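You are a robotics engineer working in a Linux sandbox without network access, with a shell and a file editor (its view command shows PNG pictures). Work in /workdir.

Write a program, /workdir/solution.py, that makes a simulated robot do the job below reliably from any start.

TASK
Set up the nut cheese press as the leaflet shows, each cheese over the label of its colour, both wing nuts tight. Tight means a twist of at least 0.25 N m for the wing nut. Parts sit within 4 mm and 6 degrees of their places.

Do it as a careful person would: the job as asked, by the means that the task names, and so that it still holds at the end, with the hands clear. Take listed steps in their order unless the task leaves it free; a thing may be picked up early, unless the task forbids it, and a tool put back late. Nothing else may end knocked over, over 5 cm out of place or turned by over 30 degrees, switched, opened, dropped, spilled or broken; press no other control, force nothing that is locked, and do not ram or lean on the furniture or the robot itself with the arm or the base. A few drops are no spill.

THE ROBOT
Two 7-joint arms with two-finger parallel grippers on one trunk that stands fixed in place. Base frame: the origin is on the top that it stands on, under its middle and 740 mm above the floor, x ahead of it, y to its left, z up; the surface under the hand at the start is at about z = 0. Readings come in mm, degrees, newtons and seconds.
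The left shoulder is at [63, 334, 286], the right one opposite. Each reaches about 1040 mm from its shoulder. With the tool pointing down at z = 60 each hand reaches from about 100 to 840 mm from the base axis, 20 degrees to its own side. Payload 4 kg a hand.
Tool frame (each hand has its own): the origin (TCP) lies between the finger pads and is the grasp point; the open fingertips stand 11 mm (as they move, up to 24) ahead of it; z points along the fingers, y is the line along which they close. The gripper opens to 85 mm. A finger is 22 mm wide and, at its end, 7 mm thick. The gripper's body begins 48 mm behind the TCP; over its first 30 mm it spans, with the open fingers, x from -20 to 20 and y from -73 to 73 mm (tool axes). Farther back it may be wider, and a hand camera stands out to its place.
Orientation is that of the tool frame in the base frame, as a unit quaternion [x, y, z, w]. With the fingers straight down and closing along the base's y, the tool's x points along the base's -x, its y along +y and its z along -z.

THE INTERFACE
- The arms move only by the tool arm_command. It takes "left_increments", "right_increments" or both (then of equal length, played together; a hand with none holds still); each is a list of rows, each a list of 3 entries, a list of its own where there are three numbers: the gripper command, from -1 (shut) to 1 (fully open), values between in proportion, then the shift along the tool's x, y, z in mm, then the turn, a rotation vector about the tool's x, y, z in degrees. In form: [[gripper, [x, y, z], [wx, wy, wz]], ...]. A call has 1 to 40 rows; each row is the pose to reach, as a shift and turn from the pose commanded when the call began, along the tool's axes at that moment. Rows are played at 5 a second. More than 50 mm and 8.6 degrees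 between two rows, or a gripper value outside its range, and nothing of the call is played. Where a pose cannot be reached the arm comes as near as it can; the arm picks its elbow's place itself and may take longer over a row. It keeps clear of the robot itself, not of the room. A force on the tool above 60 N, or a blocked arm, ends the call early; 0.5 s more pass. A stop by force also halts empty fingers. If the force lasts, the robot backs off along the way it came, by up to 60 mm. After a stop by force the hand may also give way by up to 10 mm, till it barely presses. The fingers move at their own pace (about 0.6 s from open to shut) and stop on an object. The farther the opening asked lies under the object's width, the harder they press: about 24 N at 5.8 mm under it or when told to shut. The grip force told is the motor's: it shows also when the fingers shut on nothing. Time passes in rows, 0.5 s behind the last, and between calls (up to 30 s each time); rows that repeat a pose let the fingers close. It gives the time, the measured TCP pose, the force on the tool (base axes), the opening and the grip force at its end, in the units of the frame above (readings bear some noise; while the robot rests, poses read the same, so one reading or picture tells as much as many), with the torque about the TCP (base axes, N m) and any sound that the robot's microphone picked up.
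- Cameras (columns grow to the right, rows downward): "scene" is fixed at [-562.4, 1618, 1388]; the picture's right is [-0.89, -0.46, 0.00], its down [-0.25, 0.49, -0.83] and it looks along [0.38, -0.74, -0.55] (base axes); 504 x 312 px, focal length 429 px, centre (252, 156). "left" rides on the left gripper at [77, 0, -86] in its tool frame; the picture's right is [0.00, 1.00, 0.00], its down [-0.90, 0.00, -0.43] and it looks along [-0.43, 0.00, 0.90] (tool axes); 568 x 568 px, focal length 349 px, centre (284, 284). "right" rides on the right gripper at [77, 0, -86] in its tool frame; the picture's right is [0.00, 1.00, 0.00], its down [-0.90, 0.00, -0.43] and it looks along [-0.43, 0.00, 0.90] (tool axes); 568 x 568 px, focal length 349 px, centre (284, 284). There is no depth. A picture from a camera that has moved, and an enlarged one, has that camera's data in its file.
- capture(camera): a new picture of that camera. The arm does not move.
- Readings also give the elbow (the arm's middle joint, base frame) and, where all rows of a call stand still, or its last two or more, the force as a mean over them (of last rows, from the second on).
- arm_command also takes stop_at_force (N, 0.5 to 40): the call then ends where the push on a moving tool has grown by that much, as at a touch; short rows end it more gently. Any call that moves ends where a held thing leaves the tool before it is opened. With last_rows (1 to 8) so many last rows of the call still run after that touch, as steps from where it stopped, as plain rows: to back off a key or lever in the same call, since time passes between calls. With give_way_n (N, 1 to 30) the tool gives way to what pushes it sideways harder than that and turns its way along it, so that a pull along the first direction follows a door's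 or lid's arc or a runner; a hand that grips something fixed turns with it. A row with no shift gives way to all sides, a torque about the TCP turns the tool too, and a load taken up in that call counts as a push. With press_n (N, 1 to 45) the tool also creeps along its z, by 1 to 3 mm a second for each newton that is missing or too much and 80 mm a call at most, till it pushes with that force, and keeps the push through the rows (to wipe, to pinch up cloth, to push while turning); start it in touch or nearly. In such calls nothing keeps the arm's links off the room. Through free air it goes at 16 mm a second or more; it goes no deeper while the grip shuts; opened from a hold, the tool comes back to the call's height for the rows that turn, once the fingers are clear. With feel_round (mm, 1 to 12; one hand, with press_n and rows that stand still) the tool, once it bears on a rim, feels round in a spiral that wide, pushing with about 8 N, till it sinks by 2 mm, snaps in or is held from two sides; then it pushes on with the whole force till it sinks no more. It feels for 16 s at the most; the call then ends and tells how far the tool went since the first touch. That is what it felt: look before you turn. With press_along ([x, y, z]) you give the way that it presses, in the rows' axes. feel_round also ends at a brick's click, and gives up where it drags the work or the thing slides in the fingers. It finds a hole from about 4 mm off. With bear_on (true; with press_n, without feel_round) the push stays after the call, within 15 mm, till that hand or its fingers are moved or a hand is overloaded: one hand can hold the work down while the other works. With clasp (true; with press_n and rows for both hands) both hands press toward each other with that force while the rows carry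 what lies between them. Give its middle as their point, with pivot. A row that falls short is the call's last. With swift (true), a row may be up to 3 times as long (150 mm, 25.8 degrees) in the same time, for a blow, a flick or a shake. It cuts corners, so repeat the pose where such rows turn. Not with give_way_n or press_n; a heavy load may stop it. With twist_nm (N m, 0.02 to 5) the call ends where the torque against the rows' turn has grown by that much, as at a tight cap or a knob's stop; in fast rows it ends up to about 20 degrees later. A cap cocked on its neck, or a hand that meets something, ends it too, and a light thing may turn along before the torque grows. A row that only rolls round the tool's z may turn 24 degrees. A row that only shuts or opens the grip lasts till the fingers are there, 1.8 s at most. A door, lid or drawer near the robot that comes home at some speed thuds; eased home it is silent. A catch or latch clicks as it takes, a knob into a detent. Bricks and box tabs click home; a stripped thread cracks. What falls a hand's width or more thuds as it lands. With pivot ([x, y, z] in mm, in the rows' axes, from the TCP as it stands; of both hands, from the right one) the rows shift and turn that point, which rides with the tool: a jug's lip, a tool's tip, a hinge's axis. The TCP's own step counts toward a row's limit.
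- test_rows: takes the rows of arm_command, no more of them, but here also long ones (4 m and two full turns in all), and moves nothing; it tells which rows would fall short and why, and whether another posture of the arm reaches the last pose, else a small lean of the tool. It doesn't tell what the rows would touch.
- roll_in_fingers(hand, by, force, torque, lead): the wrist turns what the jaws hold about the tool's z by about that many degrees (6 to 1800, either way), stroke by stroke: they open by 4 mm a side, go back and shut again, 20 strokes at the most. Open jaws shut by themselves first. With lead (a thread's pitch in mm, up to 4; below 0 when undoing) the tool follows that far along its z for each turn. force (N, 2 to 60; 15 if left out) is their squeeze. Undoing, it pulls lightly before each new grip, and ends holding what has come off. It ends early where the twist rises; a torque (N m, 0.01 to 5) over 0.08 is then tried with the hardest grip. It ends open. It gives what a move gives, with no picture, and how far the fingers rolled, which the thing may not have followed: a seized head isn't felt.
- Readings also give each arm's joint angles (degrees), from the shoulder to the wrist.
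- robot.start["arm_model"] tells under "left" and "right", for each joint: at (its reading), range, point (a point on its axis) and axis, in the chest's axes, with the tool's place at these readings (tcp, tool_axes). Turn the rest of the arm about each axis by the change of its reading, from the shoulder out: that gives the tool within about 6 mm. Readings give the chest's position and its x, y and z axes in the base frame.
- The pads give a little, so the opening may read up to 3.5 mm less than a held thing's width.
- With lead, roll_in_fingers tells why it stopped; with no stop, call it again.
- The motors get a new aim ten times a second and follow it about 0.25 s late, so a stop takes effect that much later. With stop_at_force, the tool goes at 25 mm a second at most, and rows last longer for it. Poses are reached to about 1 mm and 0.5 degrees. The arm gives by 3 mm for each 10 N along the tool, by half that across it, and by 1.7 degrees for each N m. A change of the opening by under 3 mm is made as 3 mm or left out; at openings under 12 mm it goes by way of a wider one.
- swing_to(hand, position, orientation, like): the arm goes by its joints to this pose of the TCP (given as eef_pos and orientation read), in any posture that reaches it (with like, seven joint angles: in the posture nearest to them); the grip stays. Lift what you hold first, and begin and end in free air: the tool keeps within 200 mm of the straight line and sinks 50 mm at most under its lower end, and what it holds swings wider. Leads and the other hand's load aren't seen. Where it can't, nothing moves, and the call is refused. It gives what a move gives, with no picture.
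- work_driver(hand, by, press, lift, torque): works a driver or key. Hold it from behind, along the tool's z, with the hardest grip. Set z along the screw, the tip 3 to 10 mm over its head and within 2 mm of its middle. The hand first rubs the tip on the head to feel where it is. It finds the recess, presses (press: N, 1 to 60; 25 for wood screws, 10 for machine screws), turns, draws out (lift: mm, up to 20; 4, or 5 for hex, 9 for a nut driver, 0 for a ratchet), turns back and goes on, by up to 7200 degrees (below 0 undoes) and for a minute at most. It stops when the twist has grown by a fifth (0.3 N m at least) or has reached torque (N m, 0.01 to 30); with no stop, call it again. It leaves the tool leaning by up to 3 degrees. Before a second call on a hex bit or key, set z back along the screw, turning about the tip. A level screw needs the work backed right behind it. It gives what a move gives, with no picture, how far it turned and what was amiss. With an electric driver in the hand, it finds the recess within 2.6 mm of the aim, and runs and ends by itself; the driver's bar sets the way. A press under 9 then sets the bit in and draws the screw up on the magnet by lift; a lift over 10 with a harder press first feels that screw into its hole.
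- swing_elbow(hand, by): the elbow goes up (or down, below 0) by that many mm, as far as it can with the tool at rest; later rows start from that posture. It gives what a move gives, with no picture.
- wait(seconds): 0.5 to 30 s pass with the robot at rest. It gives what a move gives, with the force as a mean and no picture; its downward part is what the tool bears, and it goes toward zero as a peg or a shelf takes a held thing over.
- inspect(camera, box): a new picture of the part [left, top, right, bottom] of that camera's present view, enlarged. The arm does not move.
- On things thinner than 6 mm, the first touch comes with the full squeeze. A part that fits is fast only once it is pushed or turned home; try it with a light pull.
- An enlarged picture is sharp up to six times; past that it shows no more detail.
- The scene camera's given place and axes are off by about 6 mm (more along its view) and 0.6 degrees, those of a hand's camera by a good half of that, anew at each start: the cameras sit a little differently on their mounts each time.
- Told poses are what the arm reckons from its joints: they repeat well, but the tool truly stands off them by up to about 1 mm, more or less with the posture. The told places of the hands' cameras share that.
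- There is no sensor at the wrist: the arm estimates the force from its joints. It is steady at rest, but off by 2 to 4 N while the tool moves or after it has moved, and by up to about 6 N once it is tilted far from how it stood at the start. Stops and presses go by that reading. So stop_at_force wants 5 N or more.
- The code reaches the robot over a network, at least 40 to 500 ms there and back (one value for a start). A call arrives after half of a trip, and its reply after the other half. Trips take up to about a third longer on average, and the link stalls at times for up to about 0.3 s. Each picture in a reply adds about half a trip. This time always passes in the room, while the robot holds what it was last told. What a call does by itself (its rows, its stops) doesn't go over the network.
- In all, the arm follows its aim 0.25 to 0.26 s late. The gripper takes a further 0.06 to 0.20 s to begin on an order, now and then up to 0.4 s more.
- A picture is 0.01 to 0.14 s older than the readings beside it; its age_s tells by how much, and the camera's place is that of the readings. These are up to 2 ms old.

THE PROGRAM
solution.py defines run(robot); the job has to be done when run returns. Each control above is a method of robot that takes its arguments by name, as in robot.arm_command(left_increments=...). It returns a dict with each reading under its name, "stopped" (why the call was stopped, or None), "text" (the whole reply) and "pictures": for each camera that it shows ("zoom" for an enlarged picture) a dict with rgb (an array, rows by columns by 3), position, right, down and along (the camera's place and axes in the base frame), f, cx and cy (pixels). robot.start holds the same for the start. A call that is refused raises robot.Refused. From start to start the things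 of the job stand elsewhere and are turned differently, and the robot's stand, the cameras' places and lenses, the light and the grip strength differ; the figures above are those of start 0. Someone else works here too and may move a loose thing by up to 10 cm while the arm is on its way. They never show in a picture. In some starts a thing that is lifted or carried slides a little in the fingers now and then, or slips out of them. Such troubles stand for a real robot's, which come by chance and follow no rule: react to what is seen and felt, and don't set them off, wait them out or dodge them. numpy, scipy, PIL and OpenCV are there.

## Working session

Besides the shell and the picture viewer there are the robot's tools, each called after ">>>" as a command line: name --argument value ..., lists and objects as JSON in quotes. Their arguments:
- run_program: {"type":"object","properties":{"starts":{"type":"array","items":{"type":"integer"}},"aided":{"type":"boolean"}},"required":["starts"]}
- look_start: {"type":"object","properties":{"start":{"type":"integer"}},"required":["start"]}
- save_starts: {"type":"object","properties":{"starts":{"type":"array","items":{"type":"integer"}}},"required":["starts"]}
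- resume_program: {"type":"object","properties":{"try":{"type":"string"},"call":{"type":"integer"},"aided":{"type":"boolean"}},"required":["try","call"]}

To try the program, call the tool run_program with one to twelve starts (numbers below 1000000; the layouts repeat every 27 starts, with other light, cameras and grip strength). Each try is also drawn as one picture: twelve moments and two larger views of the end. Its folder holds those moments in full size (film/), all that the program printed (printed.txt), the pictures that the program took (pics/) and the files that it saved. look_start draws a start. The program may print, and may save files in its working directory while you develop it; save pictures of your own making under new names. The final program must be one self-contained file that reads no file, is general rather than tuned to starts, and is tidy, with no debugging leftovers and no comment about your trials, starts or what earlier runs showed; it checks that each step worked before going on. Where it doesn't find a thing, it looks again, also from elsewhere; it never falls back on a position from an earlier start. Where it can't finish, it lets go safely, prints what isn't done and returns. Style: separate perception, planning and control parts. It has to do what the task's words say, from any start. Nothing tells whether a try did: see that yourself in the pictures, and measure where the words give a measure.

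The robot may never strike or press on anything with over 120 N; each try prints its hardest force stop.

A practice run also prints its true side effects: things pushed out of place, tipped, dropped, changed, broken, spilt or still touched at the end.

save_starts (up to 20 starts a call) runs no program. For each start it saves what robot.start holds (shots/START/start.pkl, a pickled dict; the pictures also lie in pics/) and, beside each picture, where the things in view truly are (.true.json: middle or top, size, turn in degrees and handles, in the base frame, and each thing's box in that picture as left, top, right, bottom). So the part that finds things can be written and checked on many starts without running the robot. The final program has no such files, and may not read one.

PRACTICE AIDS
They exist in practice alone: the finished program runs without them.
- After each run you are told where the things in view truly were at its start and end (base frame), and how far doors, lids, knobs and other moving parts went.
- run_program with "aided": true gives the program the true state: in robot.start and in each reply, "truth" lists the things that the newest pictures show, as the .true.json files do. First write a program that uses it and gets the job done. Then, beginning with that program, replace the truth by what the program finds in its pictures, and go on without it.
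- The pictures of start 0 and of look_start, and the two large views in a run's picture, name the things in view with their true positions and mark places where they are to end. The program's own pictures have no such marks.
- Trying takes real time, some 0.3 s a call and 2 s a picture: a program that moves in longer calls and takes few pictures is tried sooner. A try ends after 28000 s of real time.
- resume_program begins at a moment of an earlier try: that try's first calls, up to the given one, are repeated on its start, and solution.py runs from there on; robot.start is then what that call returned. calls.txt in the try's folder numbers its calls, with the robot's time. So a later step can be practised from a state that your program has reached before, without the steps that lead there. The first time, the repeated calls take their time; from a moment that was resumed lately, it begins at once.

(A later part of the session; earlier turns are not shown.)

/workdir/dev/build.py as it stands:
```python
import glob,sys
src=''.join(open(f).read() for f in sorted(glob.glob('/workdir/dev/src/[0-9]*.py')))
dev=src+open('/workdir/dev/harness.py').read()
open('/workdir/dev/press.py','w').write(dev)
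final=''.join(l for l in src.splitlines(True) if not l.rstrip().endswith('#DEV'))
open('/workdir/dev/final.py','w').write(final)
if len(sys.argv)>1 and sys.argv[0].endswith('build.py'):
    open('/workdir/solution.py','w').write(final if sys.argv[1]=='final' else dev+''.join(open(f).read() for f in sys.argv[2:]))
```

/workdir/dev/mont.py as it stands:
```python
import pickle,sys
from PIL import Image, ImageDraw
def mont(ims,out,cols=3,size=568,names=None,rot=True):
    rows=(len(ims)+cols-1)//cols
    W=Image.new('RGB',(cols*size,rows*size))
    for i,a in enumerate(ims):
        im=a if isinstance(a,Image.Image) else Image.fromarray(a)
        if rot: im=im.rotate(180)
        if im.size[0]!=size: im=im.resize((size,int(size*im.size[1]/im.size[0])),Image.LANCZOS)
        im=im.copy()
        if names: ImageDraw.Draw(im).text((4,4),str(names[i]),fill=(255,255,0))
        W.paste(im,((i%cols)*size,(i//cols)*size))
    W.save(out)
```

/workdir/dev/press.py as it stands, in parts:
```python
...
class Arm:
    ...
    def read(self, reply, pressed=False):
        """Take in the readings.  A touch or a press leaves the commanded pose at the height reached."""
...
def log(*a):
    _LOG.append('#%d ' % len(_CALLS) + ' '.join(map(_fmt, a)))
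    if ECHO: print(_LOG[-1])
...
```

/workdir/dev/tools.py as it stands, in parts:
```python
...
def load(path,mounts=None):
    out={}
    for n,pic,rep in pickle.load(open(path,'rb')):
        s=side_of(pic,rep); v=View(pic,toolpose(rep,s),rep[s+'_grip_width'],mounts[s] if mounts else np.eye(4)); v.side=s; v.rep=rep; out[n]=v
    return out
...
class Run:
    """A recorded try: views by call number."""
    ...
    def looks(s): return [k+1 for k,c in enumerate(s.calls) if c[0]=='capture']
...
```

>>> run_program --starts '[27,28,29,30,31,32,33,34,35,36,37,38]' --aided true

```text
start 27: the program ran to its end; ended at 952 s after 385 calls; force stops 0; side effects: none; picture: runs/013_start27/film.png
truly, at the start (base frame, mm): press slab middle [382.0, -23.0, 78.0], turned -97.0 degrees; drip pan middle [451.0, 273.0, 13.0], turned -89.0 degrees; drain plate middle [359.0, 356.0, 11.0], turned -89.0 degrees; cheese mould middle [272.0, 355.0, 28.0], turned -89.0 degrees; paprika nut cheese middle [270.0, -320.0, 16.0], turned -90.0 degrees; press plunger middle [348.0, -235.0, 24.0], turned -90.0 degrees; drain plate middle [361.0, 271.0, 11.0], turned -89.0 degrees; cheese mould middle [274.0, 270.0, 28.0], turned -89.0 degrees; plain nut cheese middle [270.0, -405.0, 16.0], turned -90.0 degrees; press plunger middle [348.0, -320.0, 24.0], turned -90.0 degrees; drain plate middle [362.0, 186.0, 11.0], turned -89.0 degrees; cheese mould middle [275.0, 185.0, 28.0], turned -89.0 degrees; herb nut cheese middle [270.0, -235.0, 16.0], turned -90.0 degrees; press plunger middle [348.0, -405.0, 24.0], turned -90.0 degrees; press bar middle [536.0, -415.0, 14.0], turned 90.0 degrees; press spring middle [496.0, -100.0, 15.0], turned -166.0 degrees
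truly, at the end (base frame, mm): press slab middle [382.0, -23.0, 78.0], turned -98.0 degrees; drip pan middle [382.0, -24.0, 28.0], turned -98.0 degrees; drain plate middle [391.0, 42.0, 30.0], turned -83.0 degrees; cheese mould middle [392.0, 42.0, 55.0], turned -112.0 degrees; press plunger middle [375.0, -88.0, 81.0], turned -81.0 degrees; drain plate middle [382.0, -23.0, 30.0], turned -96.0 degrees; cheese mould middle [383.0, -23.0, 55.0], turned -82.0 degrees; press plunger middle [383.0, -22.0, 81.0], turned -81.0 degrees; drain plate middle [373.0, -89.0, 30.0], turned -96.0 degrees; cheese mould middle [374.0, -88.0, 55.0], turned -82.0 degrees; press plunger middle [392.0, 43.0, 81.0], turned -81.0 degrees; press bar middle [382.0, -24.0, 109.0], turned 82.0 degrees; wing nut middle [366.0, -138.0, 158.0], turned 119.0 degrees; wing nut middle [397.0, 92.0, 157.0], turned 7.0 degrees; cheese tray middle [370.0, -320.0, 8.0], turned -90.0 degrees; mould tray middle [366.0, 271.0, 7.0], turned -89.0 degrees
Trying again: stopped in row 8 (right hand): the held thing left the tool; the commanded pose is now the measured one
The press is set up, with both wing nuts tight.

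start 28: the program ran to its end; ended at 821 s after 397 calls; force stops 0; side effects: none; picture: runs/013_start28/film.png
truly, at the start (base frame, mm): press slab middle [345.0, -20.0, 78.0], turned -90.0 degrees; drip pan middle [444.0, 309.0, 13.0], turned -85.0 degrees; drain plate middle [347.0, 386.0, 11.0], turned -85.0 degrees; cheese mould middle [260.0, 378.0, 28.0], turned -85.0 degrees; paprika nut cheese middle [270.0, -320.0, 16.0], turned -90.0 degrees; press plunger middle [348.0, -235.0, 24.0], turned -90.0 degrees; drain plate middle [354.0, 301.0, 11.0], turned -85.0 degrees; cheese mould middle [267.0, 294.0, 28.0], turned -85.0 degrees; plain nut cheese middle [270.0, -405.0, 16.0], turned -90.0 degrees; press plunger middle [348.0, -320.0, 24.0], turned -90.0 degrees; drain plate middle [361.0, 216.0, 11.0], turned -85.0 degrees; herb nut cheese middle [270.0, -235.0, 16.0], turned -90.0 degrees; press plunger middle [348.0, -405.0, 24.0], turned -90.0 degrees; press bar middle [480.0, -320.0, 24.0], turned -90.0 degrees; press spring middle [449.0, -111.0, 15.0], turned -116.0 degrees; press spring middle [418.0, -270.0, 19.0], turned -90.0 degrees
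truly, at the end (base frame, mm): press slab middle [343.0, -20.0, 78.0], turned -91.0 degrees; drip pan middle [342.0, -21.0, 28.0], turned -91.0 degrees; cheese mould middle [345.0, 46.0, 55.0], turned -132.0 degrees; press plunger middle [343.0, -87.0, 81.0], turned -89.0 degrees; cheese mould middle [344.0, -21.0, 55.0], turned -87.0 degrees; press plunger middle [344.0, -21.0, 81.0], turned -90.0 degrees; cheese mould middle [342.0, -86.0, 55.0], turned -72.0 degrees; press plunger middle [345.0, 47.0, 81.0], turned -90.0 degrees; press bar middle [343.0, -19.0, 109.0], turned -91.0 degrees; press spring middle [346.0, 96.0, 131.0], turned -84.0 degrees; wing nut middle [340.0, -136.0, 158.0], turned -55.0 degrees; wing nut middle [345.0, 96.0, 157.0], turned -39.0 degrees; cheese tray middle [370.0, -320.0, 8.0], turned -90.0 degrees; mould tray middle [359.0, 301.0, 7.0], turned -85.0 degrees; kitchen roll middle [660.0, 370.0, 115.0], turned -120.0 degrees; lid middle [665.0, -490.0, 126.0], turned -105.0 degrees
Trying again: the wing nut is not where it was
The press is set up, with both wing nuts tight.

start 29: the program ran to its end; ended at 752 s after 376 calls; force stops 0; side effects: none; picture: runs/013_start29/film.png
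truly, at the start (base frame, mm): press slab middle [383.0, -27.0, 78.0], turned -84.0 degrees; drip pan middle [447.0, 284.0, 13.0], turned -90.0 degrees; drain plate middle [357.0, 369.0, 11.0], turned -90.0 degrees; cheese mould middle [270.0, 368.0, 28.0], turned -90.0 degrees; paprika nut cheese middle [270.0, -320.0, 16.0], turned -90.0 degrees; press plunger middle [348.0, -235.0, 24.0], turned -90.0 degrees; drain plate middle [357.0, 284.0, 11.0], turned -90.0 degrees; cheese mould middle [270.0, 283.0, 28.0], turned -90.0 degrees; plain nut cheese middle [270.0, -405.0, 16.0], turned -90.0 degrees; press plunger middle [348.0, -320.0, 24.0], turned -90.0 degrees; drain plate middle [357.0, 199.0, 11.0], turned -90.0 degrees; cheese mould middle [270.0, 198.0, 28.0], turned -90.0 degrees; herb nut cheese middle [270.0, -235.0, 16.0], turned -90.0 degrees; press plunger middle [348.0, -405.0, 24.0], turned -90.0 degrees; press bar middle [480.0, -320.0, 24.0], turned -90.0 degrees; press spring middle [418.0, -215.0, 19.0], turned -90.0 degrees
truly, at the end (base frame, mm): press slab middle [383.0, -27.0, 78.0], turned -84.0 degrees; drip pan middle [383.0, -28.0, 28.0], turned -84.0 degrees; drain plate middle [376.0, 38.0, 30.0], turned -84.0 degrees; cheese mould middle [376.0, 37.0, 55.0], turned -114.0 degrees; drain plate middle [383.0, -27.0, 30.0], turned -94.0 degrees; cheese mould middle [383.0, -27.0, 55.0], turned -54.0 degrees; drain plate middle [390.0, -93.0, 30.0], turned -99.0 degrees; cheese mould middle [390.0, -92.0, 55.0], turned -84.0 degrees; press bar middle [384.0, -27.0, 109.0], turned -84.0 degrees; press spring middle [371.0, 88.0, 131.0], turned -62.0 degrees; wing nut middle [371.0, 88.0, 157.0], turned -37.0 degrees; cheese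 tray middle [370.0, -320.0, 8.0], turned -90.0 degrees; mould tray middle [362.0, 284.0, 7.0], turned -90.0 degrees; kitchen roll middle [660.0, 370.0, 115.0], turned -120.0 degrees; lid middle [665.0, -490.0, 126.0], turned -105.0 degrees; stoneware jar middle [665.0, -490.0, 61.0], turned -105.0 degrees
The press is set up, with both wing nuts tight.

start 30: the program ran to its end; ended at 890 s after 369 calls; force stops 0; side effects: none; picture: runs/013_start30/film.png
truly, at the start (base frame, mm): press slab middle [345.0, -20.0, 78.0], turned -90.0 degrees; drip pan middle [455.0, 280.0, 13.0], turned -90.0 degrees; drain plate middle [365.0, 365.0, 11.0], turned -90.0 degrees; cheese mould middle [278.0, 365.0, 28.0], turned -90.0 degrees; paprika nut cheese middle [266.0, -332.0, 16.0], turned -92.0 degrees; press plunger middle [347.0, -249.0, 24.0], turned -92.0 degrees; drain plate middle [365.0, 280.0, 11.0], turned -90.0 degrees; cheese mould middle [278.0, 280.0, 28.0], turned -90.0 degrees; plain nut cheese middle [264.0, -417.0, 16.0], turned -92.0 degrees; press plunger middle [344.0, -334.0, 24.0], turned -92.0 degrees; drain plate middle [365.0, 195.0, 11.0], turned -90.0 degrees; cheese mould middle [278.0, 195.0, 28.0], turned -90.0 degrees; herb nut cheese middle [269.0, -247.0, 16.0], turned -92.0 degrees; press plunger middle [342.0, -419.0, 24.0], turned -92.0 degrees; press bar middle [483.0, -410.0, 24.0], turned 101.0 degrees; press spring middle [474.0, -81.0, 15.0], turned -143.0 degrees
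truly, at the end (base frame, mm): press slab middle [342.0, -21.0, 78.0], turned -91.0 degrees; drip pan middle [342.0, -21.0, 28.0], turned -91.0 degrees; drain plate middle [344.0, 44.0, 30.0], turned -90.0 degrees; cheese mould middle [344.0, 45.0, 55.0], turned -106.0 degrees; press plunger middle [343.0, -86.0, 81.0], turned -93.0 degrees; drain plate middle [343.0, -21.0, 30.0], turned -106.0 degrees; cheese mould middle [344.0, -20.0, 55.0], turned -76.0 degrees; press plunger middle [344.0, -20.0, 81.0], turned -94.0 degrees; drain plate middle [342.0, -87.0, 30.0], turned -91.0 degrees; cheese mould middle [343.0, -86.0, 55.0], turned -92.0 degrees; press plunger middle [344.0, 44.0, 80.0], turned -96.0 degrees; press bar middle [343.0, -20.0, 109.0], turned 89.0 degrees; wing nut middle [341.0, -137.0, 158.0], turned 121.0 degrees; wing nut middle [344.0, 95.0, 157.0], turned -80.0 degrees; cheese tray middle [366.0, -335.0, 8.0], turned -92.0 degrees; mould tray middle [370.0, 280.0, 7.0], turned -90.0 degrees
The press is set up, with both wing nuts tight.

start 31: the program ran to its end; ended at 1010 s after 397 calls; force stops 0; side effects: none; picture: runs/013_start31/film.png
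truly, at the start (base frame, mm): press slab middle [345.0, -20.0, 78.0], turned -90.0 degrees; drip pan middle [442.0, 282.0, 13.0], turned -93.0 degrees; drain plate middle [357.0, 371.0, 11.0], turned -93.0 degrees; cheese mould middle [270.0, 376.0, 28.0], turned -93.0 degrees; paprika nut cheese middle [269.0, -321.0, 16.0], turned -91.0 degrees; press plunger middle [348.0, -237.0, 24.0], turned -91.0 degrees; drain plate middle [353.0, 287.0, 11.0], turned -93.0 degrees; cheese mould middle [266.0, 291.0, 28.0], turned -93.0 degrees; plain nut cheese middle [268.0, -406.0, 16.0], turned -91.0 degrees; press plunger middle [347.0, -322.0, 24.0], turned -91.0 degrees; drain plate middle [348.0, 202.0, 11.0], turned -93.0 degrees; cheese mould middle [261.0, 206.0, 28.0], turned -93.0 degrees; herb nut cheese middle [270.0, -236.0, 16.0], turned -91.0 degrees; press plunger middle [346.0, -407.0, 24.0], turned -91.0 degrees; press bar middle [507.0, -454.0, 21.0], turned -110.0 degrees; press spring middle [492.0, -77.0, 15.0], turned 27.0 degrees
truly, at the end (base frame, mm): press slab middle [341.0, -20.0, 78.0], turned -90.0 degrees; drip pan middle [342.0, -20.0, 28.0], turned -91.0 degrees; drain plate middle [343.0, 46.0, 30.0], turned -108.0 degrees; cheese mould middle [343.0, 46.0, 55.0], turned -125.0 degrees; press plunger middle [342.0, -83.0, 81.0], turned -91.0 degrees; drain plate middle [342.0, -19.0, 30.0], turned -93.0 degrees; cheese mould middle [343.0, -19.0, 55.0], turned -64.0 degrees; press plunger middle [343.0, -19.0, 81.0], turned -90.0 degrees; drain plate middle [341.0, -85.0, 30.0], turned -80.0 degrees; cheese mould middle [341.0, -84.0, 55.0], turned -19.0 degrees; press plunger middle [344.0, 47.0, 81.0], turned -89.0 degrees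; press bar middle [342.0, -20.0, 109.0], turned -90.0 degrees; press spring middle [341.0, -136.0, 132.0], turned -8.0 degrees; wing nut middle [341.0, -136.0, 158.0], turned 111.0 degrees; cheese tray middle [369.0, -323.0, 8.0], turned -91.0 degrees; mould tray middle [358.0, 286.0, 7.0], turned -93.0 degrees
Trying again: the fingers missed the drain plate
The press is set up, with both wing nuts tight.

start 32: the program ran to its end; ended at 801 s after 360 calls; force stops 0; side effects: none; picture: runs/013_start32/film.png
truly, at the start (base frame, mm): press slab middle [352.0, -22.0, 78.0], turned -92.0 degrees; drip pan middle [432.0, 289.0, 13.0], turned -87.0 degrees; drain plate middle [338.0, 369.0, 11.0], turned -87.0 degrees; cheese mould middle [251.0, 364.0, 28.0], turned -87.0 degrees; paprika nut cheese middle [265.0, -328.0, 16.0], turned -92.0 degrees; press plunger middle [346.0, -247.0, 24.0], turned -92.0 degrees; drain plate middle [342.0, 284.0, 11.0], turned -87.0 degrees; cheese mould middle [256.0, 279.0, 28.0], turned -87.0 degrees; plain nut cheese middle [261.0, -413.0, 16.0], turned -92.0 degrees; press plunger middle [343.0, -332.0, 24.0], turned -92.0 degrees; drain plate middle [347.0, 199.0, 11.0], turned -87.0 degrees; cheese mould middle [260.0, 194.0, 28.0], turned -87.0 degrees; herb nut cheese middle [268.0, -243.0, 16.0], turned -92.0 degrees; press plunger middle [339.0, -416.0, 24.0], turned -92.0 degrees; press bar middle [475.0, -337.0, 24.0], turned -92.0 degrees; press spring middle [456.0, -78.0, 15.0], turned -168.0 degrees
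truly, at the end (base frame, mm): press slab middle [351.0, -22.0, 78.0], turned -93.0 degrees; drip pan middle [352.0, -23.0, 28.0], turned -93.0 degrees; drain plate middle [355.0, 43.0, 30.0], turned -74.0 degrees; cheese mould middle [356.0, 43.0, 55.0], turned -147.0 degrees; press plunger middle [351.0, -87.0, 81.0], turned -94.0 degrees; drain plate middle [352.0, -23.0, 30.0], turned -89.0 degrees; cheese mould middle [353.0, -24.0, 55.0], turned -103.0 degrees; press plunger middle [352.0, -24.0, 81.0], turned -94.0 degrees; drain plate middle [349.0, -88.0, 30.0], turned -89.0 degrees; cheese mould middle [350.0, -87.0, 55.0], turned -72.0 degrees; press bar middle [352.0, -22.0, 109.0], turned -93.0 degrees; wing nut middle [346.0, -138.0, 158.0], turned 121.0 degrees; cheese tray middle [365.0, -332.0, 8.0], turned -92.0 degrees; mould tray middle [347.0, 284.0, 7.0], turned -87.0 degrees; kitchen roll middle [660.0, 370.0, 115.0], turned -120.0 degrees; lid middle [665.0, -490.0, 126.0], turned -105.0 degrees
The press is set up, with both wing nuts tight.

start 33: the program ran to its end; ended at 879 s after 379 calls; force stops 0; side effects: none; picture: runs/013_start33/film.png
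truly, at the start (base frame, mm): press slab middle [361.0, -18.0, 78.0], turned -94.0 degrees; drip pan middle [449.0, 299.0, 13.0], turned -93.0 degrees; drain plate middle [363.0, 389.0, 11.0], turned -93.0 degrees; cheese mould middle [276.0, 393.0, 28.0], turned -93.0 degrees; paprika nut cheese middle [270.0, -320.0, 16.0], turned -90.0 degrees; press plunger middle [348.0, -235.0, 24.0], turned -90.0 degrees; drain plate middle [359.0, 304.0, 11.0], turned -93.0 degrees; cheese mould middle [272.0, 308.0, 28.0], turned -93.0 degrees; plain nut cheese middle [270.0, -405.0, 16.0], turned -90.0 degrees; press plunger middle [348.0, -320.0, 24.0], turned -90.0 degrees; drain plate middle [355.0, 219.0, 11.0], turned -93.0 degrees; cheese mould middle [268.0, 224.0, 28.0], turned -93.0 degrees; herb nut cheese middle [270.0, -235.0, 16.0], turned -90.0 degrees; press plunger middle [348.0, -405.0, 24.0], turned -90.0 degrees; press bar middle [459.0, -353.0, 24.0], turned -90.0 degrees; press spring middle [479.0, 115.0, 15.0], turned 166.0 degrees
truly, at the end (base frame, mm): press slab middle [360.0, -17.0, 78.0], turned -94.0 degrees; drip pan middle [361.0, -17.0, 28.0], turned -94.0 degrees; drain plate middle [365.0, 48.0, 30.0], turned -82.0 degrees; cheese mould middle [366.0, 48.0, 55.0], turned -157.0 degrees; press plunger middle [359.0, -82.0, 81.0], turned -92.0 degrees; drain plate middle [362.0, -17.0, 30.0], turned -98.0 degrees; cheese mould middle [362.0, -17.0, 55.0], turned -82.0 degrees; press plunger middle [363.0, -17.0, 81.0], turned -91.0 degrees; drain plate middle [357.0, -82.0, 30.0], turned -99.0 degrees; cheese mould middle [358.0, -82.0, 55.0], turned -98.0 degrees; press plunger middle [366.0, 48.0, 81.0], turned -92.0 degrees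; press bar middle [360.0, -17.0, 109.0], turned -94.0 degrees; press spring middle [368.0, 98.0, 131.0], turned 147.0 degrees; wing nut middle [353.0, -133.0, 158.0], turned 118.0 degrees; wing nut middle [367.0, 98.0, 157.0], turned -34.0 degrees; cheese tray middle [370.0, -320.0, 8.0], turned -90.0 degrees
The press is set up, with both wing nuts tight.

start 34: the program ran to its end; ended at 854 s after 387 calls; force stops 0; side effects: none; picture: runs/013_start34/film.png
truly, at the start (base frame, mm): press slab middle [345.0, -20.0, 78.0], turned -90.0 degrees; drip pan middle [445.0, 294.0, 13.0], turned -87.0 degrees; drain plate middle [351.0, 374.0, 11.0], turned -87.0 degrees; cheese mould middle [264.0, 369.0, 28.0], turned -87.0 degrees; paprika nut cheese middle [270.0, -320.0, 16.0], turned -90.0 degrees; press plunger middle [348.0, -235.0, 24.0], turned -90.0 degrees; drain plate middle [355.0, 289.0, 11.0], turned -87.0 degrees; cheese mould middle [268.0, 284.0, 28.0], turned -87.0 degrees; plain nut cheese middle [270.0, -405.0, 16.0], turned -90.0 degrees; press plunger middle [348.0, -320.0, 24.0], turned -90.0 degrees; drain plate middle [360.0, 204.0, 11.0], turned -87.0 degrees; cheese mould middle [273.0, 199.0, 28.0], turned -87.0 degrees; herb nut cheese middle [270.0, -235.0, 16.0], turned -90.0 degrees; press plunger middle [348.0, -405.0, 24.0], turned -90.0 degrees; press bar middle [480.0, -320.0, 24.0], turned -90.0 degrees; press spring middle [500.0, -108.0, 15.0], turned 31.0 degrees
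truly, at the end (base frame, mm): press slab middle [344.0, -20.0, 78.0], turned -90.0 degrees; drip pan middle [344.0, -21.0, 28.0], turned -90.0 degrees; drain plate middle [344.0, 45.0, 30.0], turned 123.0 degrees; cheese mould middle [344.0, 44.0, 55.0], turned -120.0 degrees; press plunger middle [345.0, -86.0, 81.0], turned -92.0 degrees; drain plate middle [345.0, -21.0, 30.0], turned -87.0 degrees; cheese mould middle [345.0, -22.0, 55.0], turned -87.0 degrees; press plunger middle [345.0, -21.0, 81.0], turned -93.0 degrees; drain plate middle [345.0, -87.0, 30.0], turned -102.0 degrees; cheese mould middle [345.0, -87.0, 55.0], turned -87.0 degrees; press plunger middle [344.0, 44.0, 81.0], turned -92.0 degrees; press bar middle [345.0, -20.0, 109.0], turned -90.0 degrees; wing nut middle [345.0, -136.0, 158.0], turned 122.0 degrees; wing nut middle [344.0, 96.0, 157.0], turned -35.0 degrees; cheese tray middle [370.0, -320.0, 8.0], turned -90.0 degrees; mould tray middle [360.0, 289.0, 7.0], turned -87.0 degrees
Trying again: the fingers missed the drain plate
Trying again: stopped in row 13 (left hand): the held thing left the tool; the commanded pose is now the measured one
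The press is set up, with both wing nuts tight.

start 35: the program ran to its end; ended at 1046 s after 419 calls; force stops 0; side effects: none; picture: runs/013_start35/film.png
truly, at the start (base frame, mm): press slab middle [345.0, -20.0, 78.0], turned -90.0 degrees; drip pan middle [449.0, 289.0, 13.0], turned -87.0 degrees; drain plate middle [355.0, 369.0, 11.0], turned -87.0 degrees; cheese mould middle [268.0, 365.0, 28.0], turned -87.0 degrees; paprika nut cheese middle [265.0, -322.0, 16.0], turned -90.0 degrees; press plunger middle [343.0, -237.0, 24.0], turned -90.0 degrees; drain plate middle [359.0, 284.0, 11.0], turned -87.0 degrees; cheese mould middle [272.0, 280.0, 28.0], turned -87.0 degrees; plain nut cheese middle [266.0, -407.0, 16.0], turned -90.0 degrees; press plunger middle [343.0, -322.0, 24.0], turned -90.0 degrees; drain plate middle [363.0, 199.0, 11.0], turned -87.0 degrees; cheese mould middle [276.0, 195.0, 28.0], turned -87.0 degrees; herb nut cheese middle [265.0, -237.0, 16.0], turned -90.0 degrees; press plunger middle [344.0, -407.0, 24.0], turned -90.0 degrees; press bar middle [475.0, -321.0, 24.0], turned -90.0 degrees; press spring middle [477.0, -56.0, 15.0], turned 39.0 degrees
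truly, at the end (base frame, mm): press slab middle [344.0, -20.0, 78.0], turned -90.0 degrees; drip pan middle [345.0, -20.0, 28.0], turned -90.0 degrees; drain plate middle [345.0, 46.0, 30.0], turned -102.0 degrees; cheese mould middle [346.0, 47.0, 55.0], turned -124.0 degrees; press plunger middle [346.0, -85.0, 81.0], turned -92.0 degrees; drain plate middle [345.0, -20.0, 30.0], turned -72.0 degrees; cheese mould middle [346.0, -19.0, 55.0], turned -73.0 degrees; press plunger middle [346.0, -18.0, 81.0], turned -92.0 degrees; drain plate middle [346.0, -86.0, 30.0], turned -63.0 degrees; cheese mould middle [346.0, -86.0, 55.0], turned -13.0 degrees; press plunger middle [346.0, 47.0, 81.0], turned -91.0 degrees; press bar middle [345.0, -19.0, 109.0], turned -90.0 degrees; press spring middle [345.0, 97.0, 131.0], turned 99.0 degrees; press spring middle [345.0, -135.0, 132.0], turned -89.0 degrees; wing nut middle [344.0, -136.0, 158.0], turned 118.0 degrees; wing nut middle [344.0, 96.0, 157.0], turned -32.0 degrees
Trying again: the fingers missed the drain plate
Trying again: the bar does not go in
The press is set up, with both wing nuts tight.

start 36: the program ran to its end; ended at 1493 s after 499 calls; force stops 0; side effects: none; picture: runs/013_start36/film.png
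truly, at the start (base frame, mm): press slab middle [349.0, -15.0, 78.0], turned -90.0 degrees; drip pan middle [433.0, 274.0, 13.0], turned -89.0 degrees; drain plate middle [342.0, 358.0, 11.0], turned -89.0 degrees; cheese mould middle [255.0, 357.0, 28.0], turned -89.0 degrees; paprika nut cheese middle [268.0, -325.0, 16.0], turned -89.0 degrees; press plunger middle [344.0, -238.0, 24.0], turned -89.0 degrees; drain plate middle [343.0, 273.0, 11.0], turned -89.0 degrees; cheese mould middle [256.0, 272.0, 28.0], turned -89.0 degrees; plain nut cheese middle [270.0, -409.0, 16.0], turned -89.0 degrees; press plunger middle [346.0, -323.0, 24.0], turned -89.0 degrees; drain plate middle [344.0, 188.0, 11.0], turned -89.0 degrees; cheese mould middle [257.0, 187.0, 28.0], turned -89.0 degrees; herb nut cheese middle [266.0, -240.0, 16.0], turned -89.0 degrees; press plunger middle [348.0, -408.0, 24.0], turned -89.0 degrees; press bar middle [507.0, -379.0, 24.0], turned 69.0 degrees; press spring middle [485.0, -59.0, 15.0], turned -44.0 degrees
truly, at the end (base frame, mm): press slab middle [348.0, -15.0, 78.0], turned -90.0 degrees; drip pan middle [349.0, -16.0, 28.0], turned -90.0 degrees; drain plate middle [348.0, 49.0, 30.0], turned -104.0 degrees; cheese mould middle [349.0, 50.0, 55.0], turned -139.0 degrees; drain plate middle [349.0, -16.0, 30.0], turned -74.0 degrees; cheese mould middle [350.0, -16.0, 55.0], turned -104.0 degrees; drain plate middle [350.0, -82.0, 30.0], turned 166.0 degrees; cheese mould middle [351.0, -82.0, 55.0], turned -75.0 degrees; press bar middle [348.0, -15.0, 108.0], turned 91.0 degrees; press spring middle [347.0, 101.0, 131.0], turned -43.0 degrees; wing nut middle [347.0, 101.0, 157.0], turned -152.0 degrees; cheese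 tray middle [368.0, -322.0, 8.0], turned -89.0 degrees; mould tray middle [348.0, 273.0, 7.0], turned -89.0 degrees; kitchen roll middle [660.0, 370.0, 115.0], turned -120.0 degrees; lid middle [665.0, -490.0, 126.0], turned -105.0 degrees; stoneware jar middle [665.0, -490.0, 61.0], turned -105.0 degrees
Trying again: stopped in row 7 (right hand): the held thing left the tool; the commanded pose is now the measured one
Trying again: the cheese is not where it was
Trying again: I cannot make out the plunger in the fingers
The press is set up, with both wing nuts tight.

start 37: the program ran to its end; ended at 906 s after 374 calls; force stops 0; side effects: none; picture: runs/013_start37/film.png
truly, at the start (base frame, mm): press slab middle [373.0, -34.0, 78.0], turned -89.0 degrees; drip pan middle [454.0, 305.0, 13.0], turned -89.0 degrees; drain plate middle [362.0, 389.0, 11.0], turned -89.0 degrees; cheese mould middle [275.0, 387.0, 28.0], turned -89.0 degrees; paprika nut cheese middle [270.0, -320.0, 16.0], turned -90.0 degrees; press plunger middle [348.0, -235.0, 24.0], turned -90.0 degrees; drain plate middle [364.0, 304.0, 11.0], turned -89.0 degrees; cheese mould middle [277.0, 302.0, 28.0], turned -89.0 degrees; plain nut cheese middle [270.0, -405.0, 16.0], turned -90.0 degrees; press plunger middle [348.0, -320.0, 24.0], turned -90.0 degrees; drain plate middle [365.0, 219.0, 11.0], turned -89.0 degrees; cheese mould middle [278.0, 217.0, 28.0], turned -89.0 degrees; herb nut cheese middle [270.0, -235.0, 16.0], turned -90.0 degrees; press plunger middle [348.0, -405.0, 24.0], turned -90.0 degrees; press bar middle [480.0, -320.0, 24.0], turned -90.0 degrees; press spring middle [490.0, 38.0, 15.0], turned -109.0 degrees
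truly, at the end (base frame, mm): press slab middle [372.0, -34.0, 78.0], turned -90.0 degrees; drip pan middle [373.0, -35.0, 28.0], turned -90.0 degrees; drain plate middle [373.0, 31.0, 30.0], turned -89.0 degrees; cheese mould middle [374.0, 30.0, 55.0], turned -166.0 degrees; press plunger middle [375.0, -101.0, 81.0], turned -108.0 degrees; drain plate middle [374.0, -35.0, 30.0], turned -104.0 degrees; cheese mould middle [374.0, -35.0, 55.0], turned -74.0 degrees; press plunger middle [375.0, -35.0, 81.0], turned -92.0 degrees; drain plate middle [374.0, -101.0, 30.0], turned -103.0 degrees; cheese mould middle [375.0, -101.0, 55.0], turned -89.0 degrees; press plunger middle [374.0, 31.0, 81.0], turned -92.0 degrees; press bar middle [372.0, -34.0, 109.0], turned -90.0 degrees; press spring middle [372.0, 82.0, 131.0], turned -81.0 degrees; wing nut middle [373.0, -150.0, 158.0], turned -62.0 degrees; wing nut middle [371.0, 82.0, 157.0], turned -26.0 degrees; cheese tray middle [370.0, -320.0, 8.0], turned -90.0 degrees
Trying again: the plunger is not where it was
The press is set up, with both wing nuts tight.

start 38: the program ran to its end; ended at 758 s after 362 calls; force stops 0; side effects: none; picture: runs/013_start38/film.png
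truly, at the start (base frame, mm): press slab middle [347.0, -20.0, 78.0], turned -91.0 degrees; drip pan middle [436.0, 292.0, 13.0], turned -92.0 degrees; drain plate middle [349.0, 380.0, 11.0], turned -92.0 degrees; cheese mould middle [262.0, 382.0, 28.0], turned -92.0 degrees; paprika nut cheese middle [270.0, -320.0, 16.0], turned -90.0 degrees; press plunger middle [348.0, -235.0, 24.0], turned -90.0 degrees; drain plate middle [346.0, 295.0, 11.0], turned -92.0 degrees; cheese mould middle [259.0, 297.0, 28.0], turned -92.0 degrees; press plunger middle [348.0, -320.0, 24.0], turned -90.0 degrees; drain plate middle [344.0, 210.0, 11.0], turned -92.0 degrees; cheese mould middle [257.0, 212.0, 28.0], turned -92.0 degrees; herb nut cheese middle [270.0, -235.0, 16.0], turned -90.0 degrees; press plunger middle [348.0, -405.0, 24.0], turned -90.0 degrees; press bar middle [517.0, -382.0, 22.0], turned 73.0 degrees; press spring middle [445.0, 38.0, 15.0], turned -22.0 degrees; press spring middle [418.0, -270.0, 19.0], turned -90.0 degrees
truly, at the end (base frame, mm): press slab middle [346.0, -20.0, 78.0], turned -91.0 degrees; drip pan middle [347.0, -21.0, 28.0], turned -91.0 degrees; drain plate middle [349.0, 45.0, 30.0], turned -168.0 degrees; cheese mould middle [349.0, 44.0, 55.0], turned -124.0 degrees; drain plate middle [348.0, -20.0, 30.0], turned -93.0 degrees; cheese mould middle [349.0, -20.0, 55.0], turned -62.0 degrees; press plunger middle [349.0, -19.0, 81.0], turned -89.0 degrees; drain plate middle [347.0, -86.0, 30.0], turned -93.0 degrees; cheese mould middle [347.0, -85.0, 55.0], turned -3.0 degrees; press plunger middle [350.0, 45.0, 81.0], turned -89.0 degrees; press bar middle [347.0, -19.0, 109.0], turned 89.0 degrees; press spring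 middle [349.0, 97.0, 131.0], turned -24.0 degrees; press spring middle [345.0, -136.0, 132.0], turned -77.0 degrees; wing nut middle [344.0, -136.0, 158.0], turned 120.0 degrees; wing nut middle [349.0, 96.0, 157.0], turned -34.0 degrees; cheese tray middle [370.0, -320.0, 8.0], turned -90.0 degrees
The press is set up, with both wing nuts tight.
```

```bash
cd /workdir; python - <<'EOF'
import sys; sys.path.insert(0,'/workdir/dev')
from tools import *
R=Run('013_start31')
L=R.looks()
for t in R.calls[L[-1]-1][2]['truth']: print(t)
print([k for k in R.calls[-1][2].keys()])
print(R.calls[-1][2].get('truth'))
EOF
ls runs/013_start31 runs/013_start31/film; cat runs/013_start31/printed.txt | head
```

```text
{'name': 'press slab', 'centre': [341.0, -20.0, 78.0], 'size': [260.0, 104.0, 156.0], 'yaw': -90.0, 'tilt': 0, 'foot_top_z': [0.0, 156.0]}
{'name': 'drip pan', 'centre': [342.0, -20.0, 28.0], 'size': [206.0, 76.0, 18.0], 'yaw': -91.0, 'tilt': 0, 'foot_top_z': [19.0, 37.0]}
{'name': 'drain plate', 'centre': [343.0, 46.0, 30.0], 'size': [54.0, 54.0, 14.0], 'yaw': -108.0, 'tilt': 0, 'foot_top_z': [23.0, 37.0]}
{'name': 'cheese mould', 'centre': [343.0, 46.0, 55.0], 'size': [54.0, 51.0, 48.0], 'yaw': -125.0, 'tilt': 0, 'foot_top_z': [31.0, 79.0]}
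{'name': 'paprika nut cheese', 'centre': [344.0, 48.0, 49.0], 'size': [44.0, 44.0, 24.0], 'yaw': -39.0, 'tilt': 0, 'foot_top_z': [37.0, 61.0]}
{'name': 'press plunger', 'centre': [342.0, -83.0, 81.0], 'size': [45.0, 45.0, 40.0], 'yaw': -91.0, 'tilt': 0, 'foot_top_z': [61.0, 101.0]}
{'name': 'drain plate', 'centre': [342.0, -19.0, 30.0], 'size': [54.0, 54.0, 14.0], 'yaw': -93.0, 'tilt': 0, 'foot_top_z': [23.0, 37.0]}
{'name': 'cheese mould', 'centre': [343.0, -19.0, 55.0], 'size': [54.0, 51.0, 48.0], 'yaw': -64.0, 'tilt': 0, 'foot_top_z': [31.0, 79.0]}
{'name': 'plain nut cheese', 'centre': [344.0, -18.0, 49.0], 'size': [44.0, 44.0, 24.0], 'yaw': -98.0, 'tilt': 0, 'foot_top_z': [37.0, 61.0]}
{'name': 'press plunger', 'centre': [343.0, -18.0, 81.0], 'size': [45.0, 45.0, 40.0], 'yaw': -90.0, 'tilt': 0, 'foot_top_z': [61.0, 101.0]}
{'name': 'drain plate', 'centre': [341.0, -85.0, 30.0], 'size': [54.0, 54.0, 14.0], 'yaw': -80.0, 'tilt': 0, 'foot_top_z': [23.0, 37.0]}
{'name': 'cheese mould', 'centre': [341.0, -84.0, 55.0], 'size': [54.0, 51.0, 48.0], 'yaw': -19.0, 'tilt': 0, 'foot_top_z': [31.0, 79.0]}
{'name': 'herb nut cheese', 'centre': [342.0, -82.0, 49.0], 'size': [44.0, 44.0, 24.0], 'yaw': -87.0, 'tilt': 0, 'foot_top_z': [37.0, 61.0]}
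{'name': 'press plunger', 'centre': [344.0, 47.0, 81.0], 'size': [45.0, 45.0, 40.0], 'yaw': -89.0, 'tilt': 0, 'foot_top_z': [61.0, 101.0]}
{'name': 'press bar', 'centre': [342.0, -20.0, 109.0], 'size': [258.0, 32.0, 16.0], 'yaw': -90.0, 'tilt': 0, 'foot_top_z': [101.0, 117.0]}
{'name': 'press spring', 'centre': [342.0, 96.0, 132.0], 'size': [17.0, 17.0, 30.0], 'yaw': 32.0, 'tilt': 0, 'foot_top_z': [117.0, 147.0]}
['stopped', 'text', 'time_s', 'left_eef_pos', 'left_orientation', 'left_force', 'left_ft_torque', 'left_grip_width', 'left_gripper_force', 'left_joint angles', 'left_elbow', 'right_eef_pos', 'right_orientation', 'right_force', 'right_ft_torque', 'right_grip_width', 'right_gripper_force', 'right_joint angles', 'right_elbow', "right joints allow a turn about the tool's z of", 'chest position', 'chest axes', 'truth', 'pictures']
[{'name': 'press slab', 'centre': [341.0, -20.0, 78.0], 'size': [260.0, 104.0, 156.0], 'yaw': -90.0, 'tilt': 0, 'foot_top_z': [0.0, 156.0]}, {'name': 'drip pan', 'centre': [342.0, -20.0, 28.0], 'size': [206.0, 76.0, 18.0], 'yaw': -91.0, 'tilt': 0, 'foot_top_z': [19.0, 37.0]}, {'name': 'drain plate', 'centre': [343.0, 46.0, 30.0], 'size': [54.0, 54.0, 14.0], 'yaw': -108.0, 'tilt': 0, 'foot_top_z': [23.0, 37.0]}, {'name': 'cheese mould', 'centre': [343.0, 46.0, 55.0], 'size': [54.0, 51.0, 48.0], 'yaw': -125.0, 'tilt': 0, 'foot_top_z': [31.0, 79.0]}, {'name': 'paprika nut cheese', 'centre': [344.0, 47.0, 49.0], 'size': [44.0, 44.0, 24.0], 'yaw': -39.0, 'tilt': 0, 'foot_top_z': [37.0, 61.0]}, {'name': 'press plunger', 'centre': [342.0, -83.0, 81.0], 'size': [45.0, 45.0, 40.0], 'yaw': -91.0, 'tilt': 0, 'foot_top_z': [61.0, 101.0]}, {'name': 'drain plate', 'centre': [342.0, -19.0, 30.0], 'size': [54.0, 54.0, 14.0], 'yaw': -93.0, 'tilt': 0, 'foot_top_z':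 [23.0, 37.0]}, {'name': 'cheese mould', 'centre': [343.0, -19.0, 55.0], 'size': [54.0, 51.0, 48.0], 'yaw': -64.0, 'tilt': 0, 'foot_top_z': [31.0, 79.0]}, {'name': 'plain nut cheese', 'centre': [344.0, -18.0, 49.0], 'size': [44.0, 44.0, 24.0], 'yaw': -98.0, 'tilt': 0, 'foot_top_z': [37.0, 61.0]}, {'name': 'press plunger', 'centre': [343.0, -19.0, 81.0], 'size': [45.0, 45.0, 40.0], 'yaw': -90.0, 'tilt': 0, 'foot_top_z': [61.0, 101.0]}, {'name': 'drain plate', 'centre': [341.0, -85.0, 30.0], 'size': [54.0, 54.0, 14.0], 'yaw': -80.0, 'tilt': 0, 'foot_top_z': [23.0, 37.0]}, {'name': 'cheese mould', 'centre': [341.0, -84.0, 55.0], 'size': [54.0, 51.0, 48.0], 'yaw': -19.0, 'tilt': 0, 'foot_top_z': [31.0, 79.0]}, {'name': 'herb nut cheese', 'centre': [342.0, -82.0, 49.0], 'size': [44.0, 44.0, 24.0], 'yaw': -87.0, 'tilt': 0, 'foot_top_z': [37.0, 61.0]}, {'name': 'press plunger', 'centre': [344.0, 47.0, 81.0], 'size': [45.0, 45.0, 40.0], 'yaw': -89.0, 'tilt': 0, 'foot_top_z': [61.0, 101.0]}, {'name': 'press bar', 'centre': [342.0, -20.0, 109.0], 'size': [258.0, 32.0, 16.0], 'yaw': -90.0, 'tilt': 0, 'foot_top_z': [101.0, 117.0]}, {'name': 'press spring', 'centre': [342.0, 96.0, 132.0], 'size': [17.0, 17.0, 30.0], 'yaw': 32.0, 'tilt': 0, 'foot_top_z': [117.0, 147.0]}]
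runs/013_start31:
calls.pkl
calls.txt
film
film.png
log.txt
pics
printed.txt
solution.py
states.pkl

runs/013_start31/film:
00_0s.png
01_43s.png
02_83s.png
03_124s.png
04_187s.png
05_236s.png
06_332s.png
07_415s.png
08_580s.png
09_798s.png
10_886s.png
11_1010s.png
Trying again: the fingers missed the drain plate
The press is set up, with both wing nuts tight.
```

```bash
cd /workdir; cat > dev/ev.py <<'EOF'
import sys,glob,pickle,re,numpy as np
np.set_printoptions(precision=1,suppress=True,linewidth=250)
for d in sorted(glob.glob('/workdir/runs/%s*'%sys.argv[1])):
    st,calls=pickle.load(open(d+'/calls.pkl','rb')); log=open(d+'/log.txt').read().split('\n')
    steps=[(int(l.split()[0][1:]),l.split('===== ')[1]) for l in log if '=====' in l]
    hist=[];last={}
    for n,c in enumerate(calls):
        if c[0]!='capture' or not c[2].get('truth'): continue
        T=c[2]['truth']; s=[t for t in T if t['name']=='press slab']
        if not s: continue
        s=s[0]; key=(*s['centre'][:2],s['yaw'])
        if not hist or hist[-1][1]!=key: hist.append((n+1,key))
        a=np.radians(s['yaw']); u=np.array([np.cos(a),np.sin(a)]); v=np.array([-u[1],u[0]])
        for t in T:
            q=np.array(t['centre'][:2])-s['centre'][:2]; x,y=q@u,q@v
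            if abs(y)>12 or abs(x)>130 or t is s: continue
            slots=[-116,116] if ('spring' in t['name'] or 'wing' in t['name']) else [0] if ('bar' in t['name'] or 'pan' in t['name']) else [-65.5,0,65.5]
            k=int(np.argmin([abs(x-z) for z in slots])); last[(t['name'],k)]=(x-slots[k],y,t['centre'][2],t['tilt'],n)
    def step(n): return ([s for k,s in steps if k<n] or ['-'])[-1][:5]
    print(d[-12:],'slab',' '.join('#%d%s(%d,%d,%d)'%(n,step(n),*k) for n,k in hist))
    out=[]
    for kind in ('pan','plate','mould','nut cheese','plunger','bar','spring','wing'):
        items=[v for (nm,k),v in last.items() if kind in nm]
        if items: out.append('%s[%d] %.1f t%d'%(kind[-6:],len(items),max(np.hypot(v[0],v[1]) for v in items),max(v[3] for v in items)))
    print('    ',' | '.join(out), [nm.split()[0] for (nm,k) in sorted(last,key=lambda z:z[1]) if 'nut cheese' in nm], [int(v[2]) for (nm,k),v in last.items() if 'nut cheese' in nm or 'plunger' in nm])
    lab=[l for l in log if ' labels ' in l][0]; L=np.array(re.findall(r'-?\d\.\d*',lab)[:6],float).reshape(3,2)
    names=['herb' if a<-0.06 else 'plain' if b<0.3 else 'paprika' for a,b in L]
    print('     labels',names)
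EOF
python dev/ev.py 013
```

```text
/013_start27 slab #2-(382,-23,-97) #355wing (382,-23,-98)
     pan[1] 1.0 t0 | plate[3] 1.1 t0 | mould[3] 1.1 t0 | cheese[3] 1.0 t0 | lunger[3] 2.3 t0 | bar[1] 1.0 t0 | spring[1] 1.2 t0 ['paprika', 'plain', 'herb'] [49, 49, 49, 81, 81, 81]
     labels ['herb', 'plain', 'paprika']
/013_start28 slab #2-(345,-20,-90) #308wing (344,-20,-90) #374wing (343,-20,-91)
     pan[1] 1.4 t0 | plate[3] 1.7 t0 | mould[3] 1.4 t0 | cheese[3] 2.2 t0 | lunger[3] 1.9 t0 | bar[1] 1.0 t0 | spring[2] 1.0 t0 ['paprika', 'plain', 'herb'] [49, 49, 49, 81, 81, 81]
     labels ['herb', 'plain', 'paprika']
/013_start29 slab #2-(383,-27,-84)
     pan[1] 1.0 t0 | plate[3] 0.9 t0 | mould[3] 1.2 t0 | cheese[3] 1.2 t0 | lunger[3] 1.6 t0 | bar[1] 1.0 t0 | spring[2] 1.4 t0 ['paprika', 'plain', 'herb'] [49, 49, 49, 81, 81, 81]
     labels ['herb', 'plain', 'paprika']
/013_start30 slab #2-(345,-20,-90) #233wing (344,-20,-91) #249wing (344,-20,-90) #295wing (343,-20,-90) #338wing (342,-21,-91)
     pan[1] 0.0 t0 | plate[3] 1.3 t0 | mould[3] 2.2 t0 | cheese[3] 2.6 t0 | lunger[3] 2.2 t0 | bar[1] 1.0 t0 | spring[1] 1.4 t0 ['paprika', 'plain', 'herb'] [49, 49, 49, 81, 81, 80]
     labels ['herb', 'plain', 'paprika']
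/013_start31 slab #2-(345,-20,-90) #264wing (344,-20,-90) #280wing (342,-20,-90) #370wing (341,-20,-90)
     pan[1] 1.0 t0 | plate[3] 2.1 t0 | mould[3] 2.2 t0 | cheese[3] 3.9 t0 | lunger[3] 3.4 t0 | bar[1] 1.0 t0 | spring[1] 1.0 t0 ['paprika', 'plain', 'herb'] [49, 49, 49, 81, 81, 81]
     labels ['herb', 'plain', 'paprika']
/013_start32 slab #2-(352,-22,-92) #329wing (351,-22,-93)
     pan[1] 1.4 t0 | plate[3] 1.5 t0 | mould[3] 2.8 t0 | cheese[3] 4.2 t0 | lunger[3] 3.5 t0 | bar[1] 1.0 t0 | spring[2] 2.1 t0 ['paprika', 'plain', 'herb'] [49, 49, 49, 81, 81, 81]
     labels ['herb', 'plain', 'paprika']
/013_start33 slab #2-(361,-18,-94) #299wing (360,-17,-94)
     pan[1] 1.0 t0 | plate[3] 1.6 t0 | mould[3] 2.6 t0 | cheese[3] 3.6 t0 | lunger[3] 3.6 t0 | bar[1] 0.0 t0 | spring[1] 0.7 t0 ['paprika', 'plain', 'herb'] [49, 49, 49, 81, 81, 81]
     labels ['herb', 'plain', 'paprika']
/013_start34 slab #3-(345,-20,-90) #377wing (344,-20,-90)
     pan[1] 1.0 t0 | plate[3] 1.8 t0 | mould[3] 2.2 t0 | cheese[3] 2.8 t0 | lunger[3] 1.5 t0 | bar[1] 1.0 t0 | spring[1] 1.0 t0 ['paprika', 'plain', 'herb'] [49, 49, 49, 81, 81, 81]
     labels ['herb', 'plain', 'paprika']
/013_start35 slab #2-(345,-20,-90) #340wing (344,-19,-90) #385wing (344,-20,-90)
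     pan[1] 1.0 t0 | plate[3] 2.1 t0 | mould[3] 2.5 t0 | cheese[3] 2.1 t0 | lunger[3] 2.8 t0 | bar[1] 1.4 t0 | spring[1] 1.4 t0 ['paprika', 'plain', 'herb'] [49, 49, 49, 81, 81, 81]
     labels ['herb', 'plain', 'paprika']
/013_start36 slab #2-(349,-15,-90) #421wing (348,-15,-90)
     pan[1] 1.0 t0 | plate[3] 2.5 t0 | mould[3] 3.0 t0 | cheese[3] 3.2 t0 | lunger[3] 3.4 t0 | bar[1] 0.0 t0 | spring[2] 1.0 t0 | wing[1] 0.0 t0 ['paprika', 'plain', 'herb'] [49, 49, 49, 81, 81, 80]
     labels ['herb', 'plain', 'paprika']
/013_start37 slab #2-(373,-34,-89) #234wing (373,-34,-90) #249wing (372,-34,-90)
     pan[1] 1.0 t0 | plate[3] 2.5 t0 | mould[3] 3.4 t0 | cheese[3] 4.7 t0 | lunger[3] 3.4 t0 | bar[1] 0.0 t0 | spring[1] 0.0 t0 ['paprika', 'plain', 'herb'] [49, 49, 49, 81, 81, 81]
     labels ['herb', 'plain', 'paprika']
/013_start38 slab #2-(347,-20,-91) #352wing (346,-20,-91)
     pan[1] 1.4 t0 | plate[3] 2.2 t0 | mould[3] 3.0 t0 | cheese[3] 3.8 t0 | lunger[3] 3.2 t0 | bar[1] 1.4 t0 | spring[2] 1.4 t0 ['paprika', 'plain', 'herb'] [49, 49, 49, 81, 81, 81]
     labels ['herb', 'plain', 'paprika']
```

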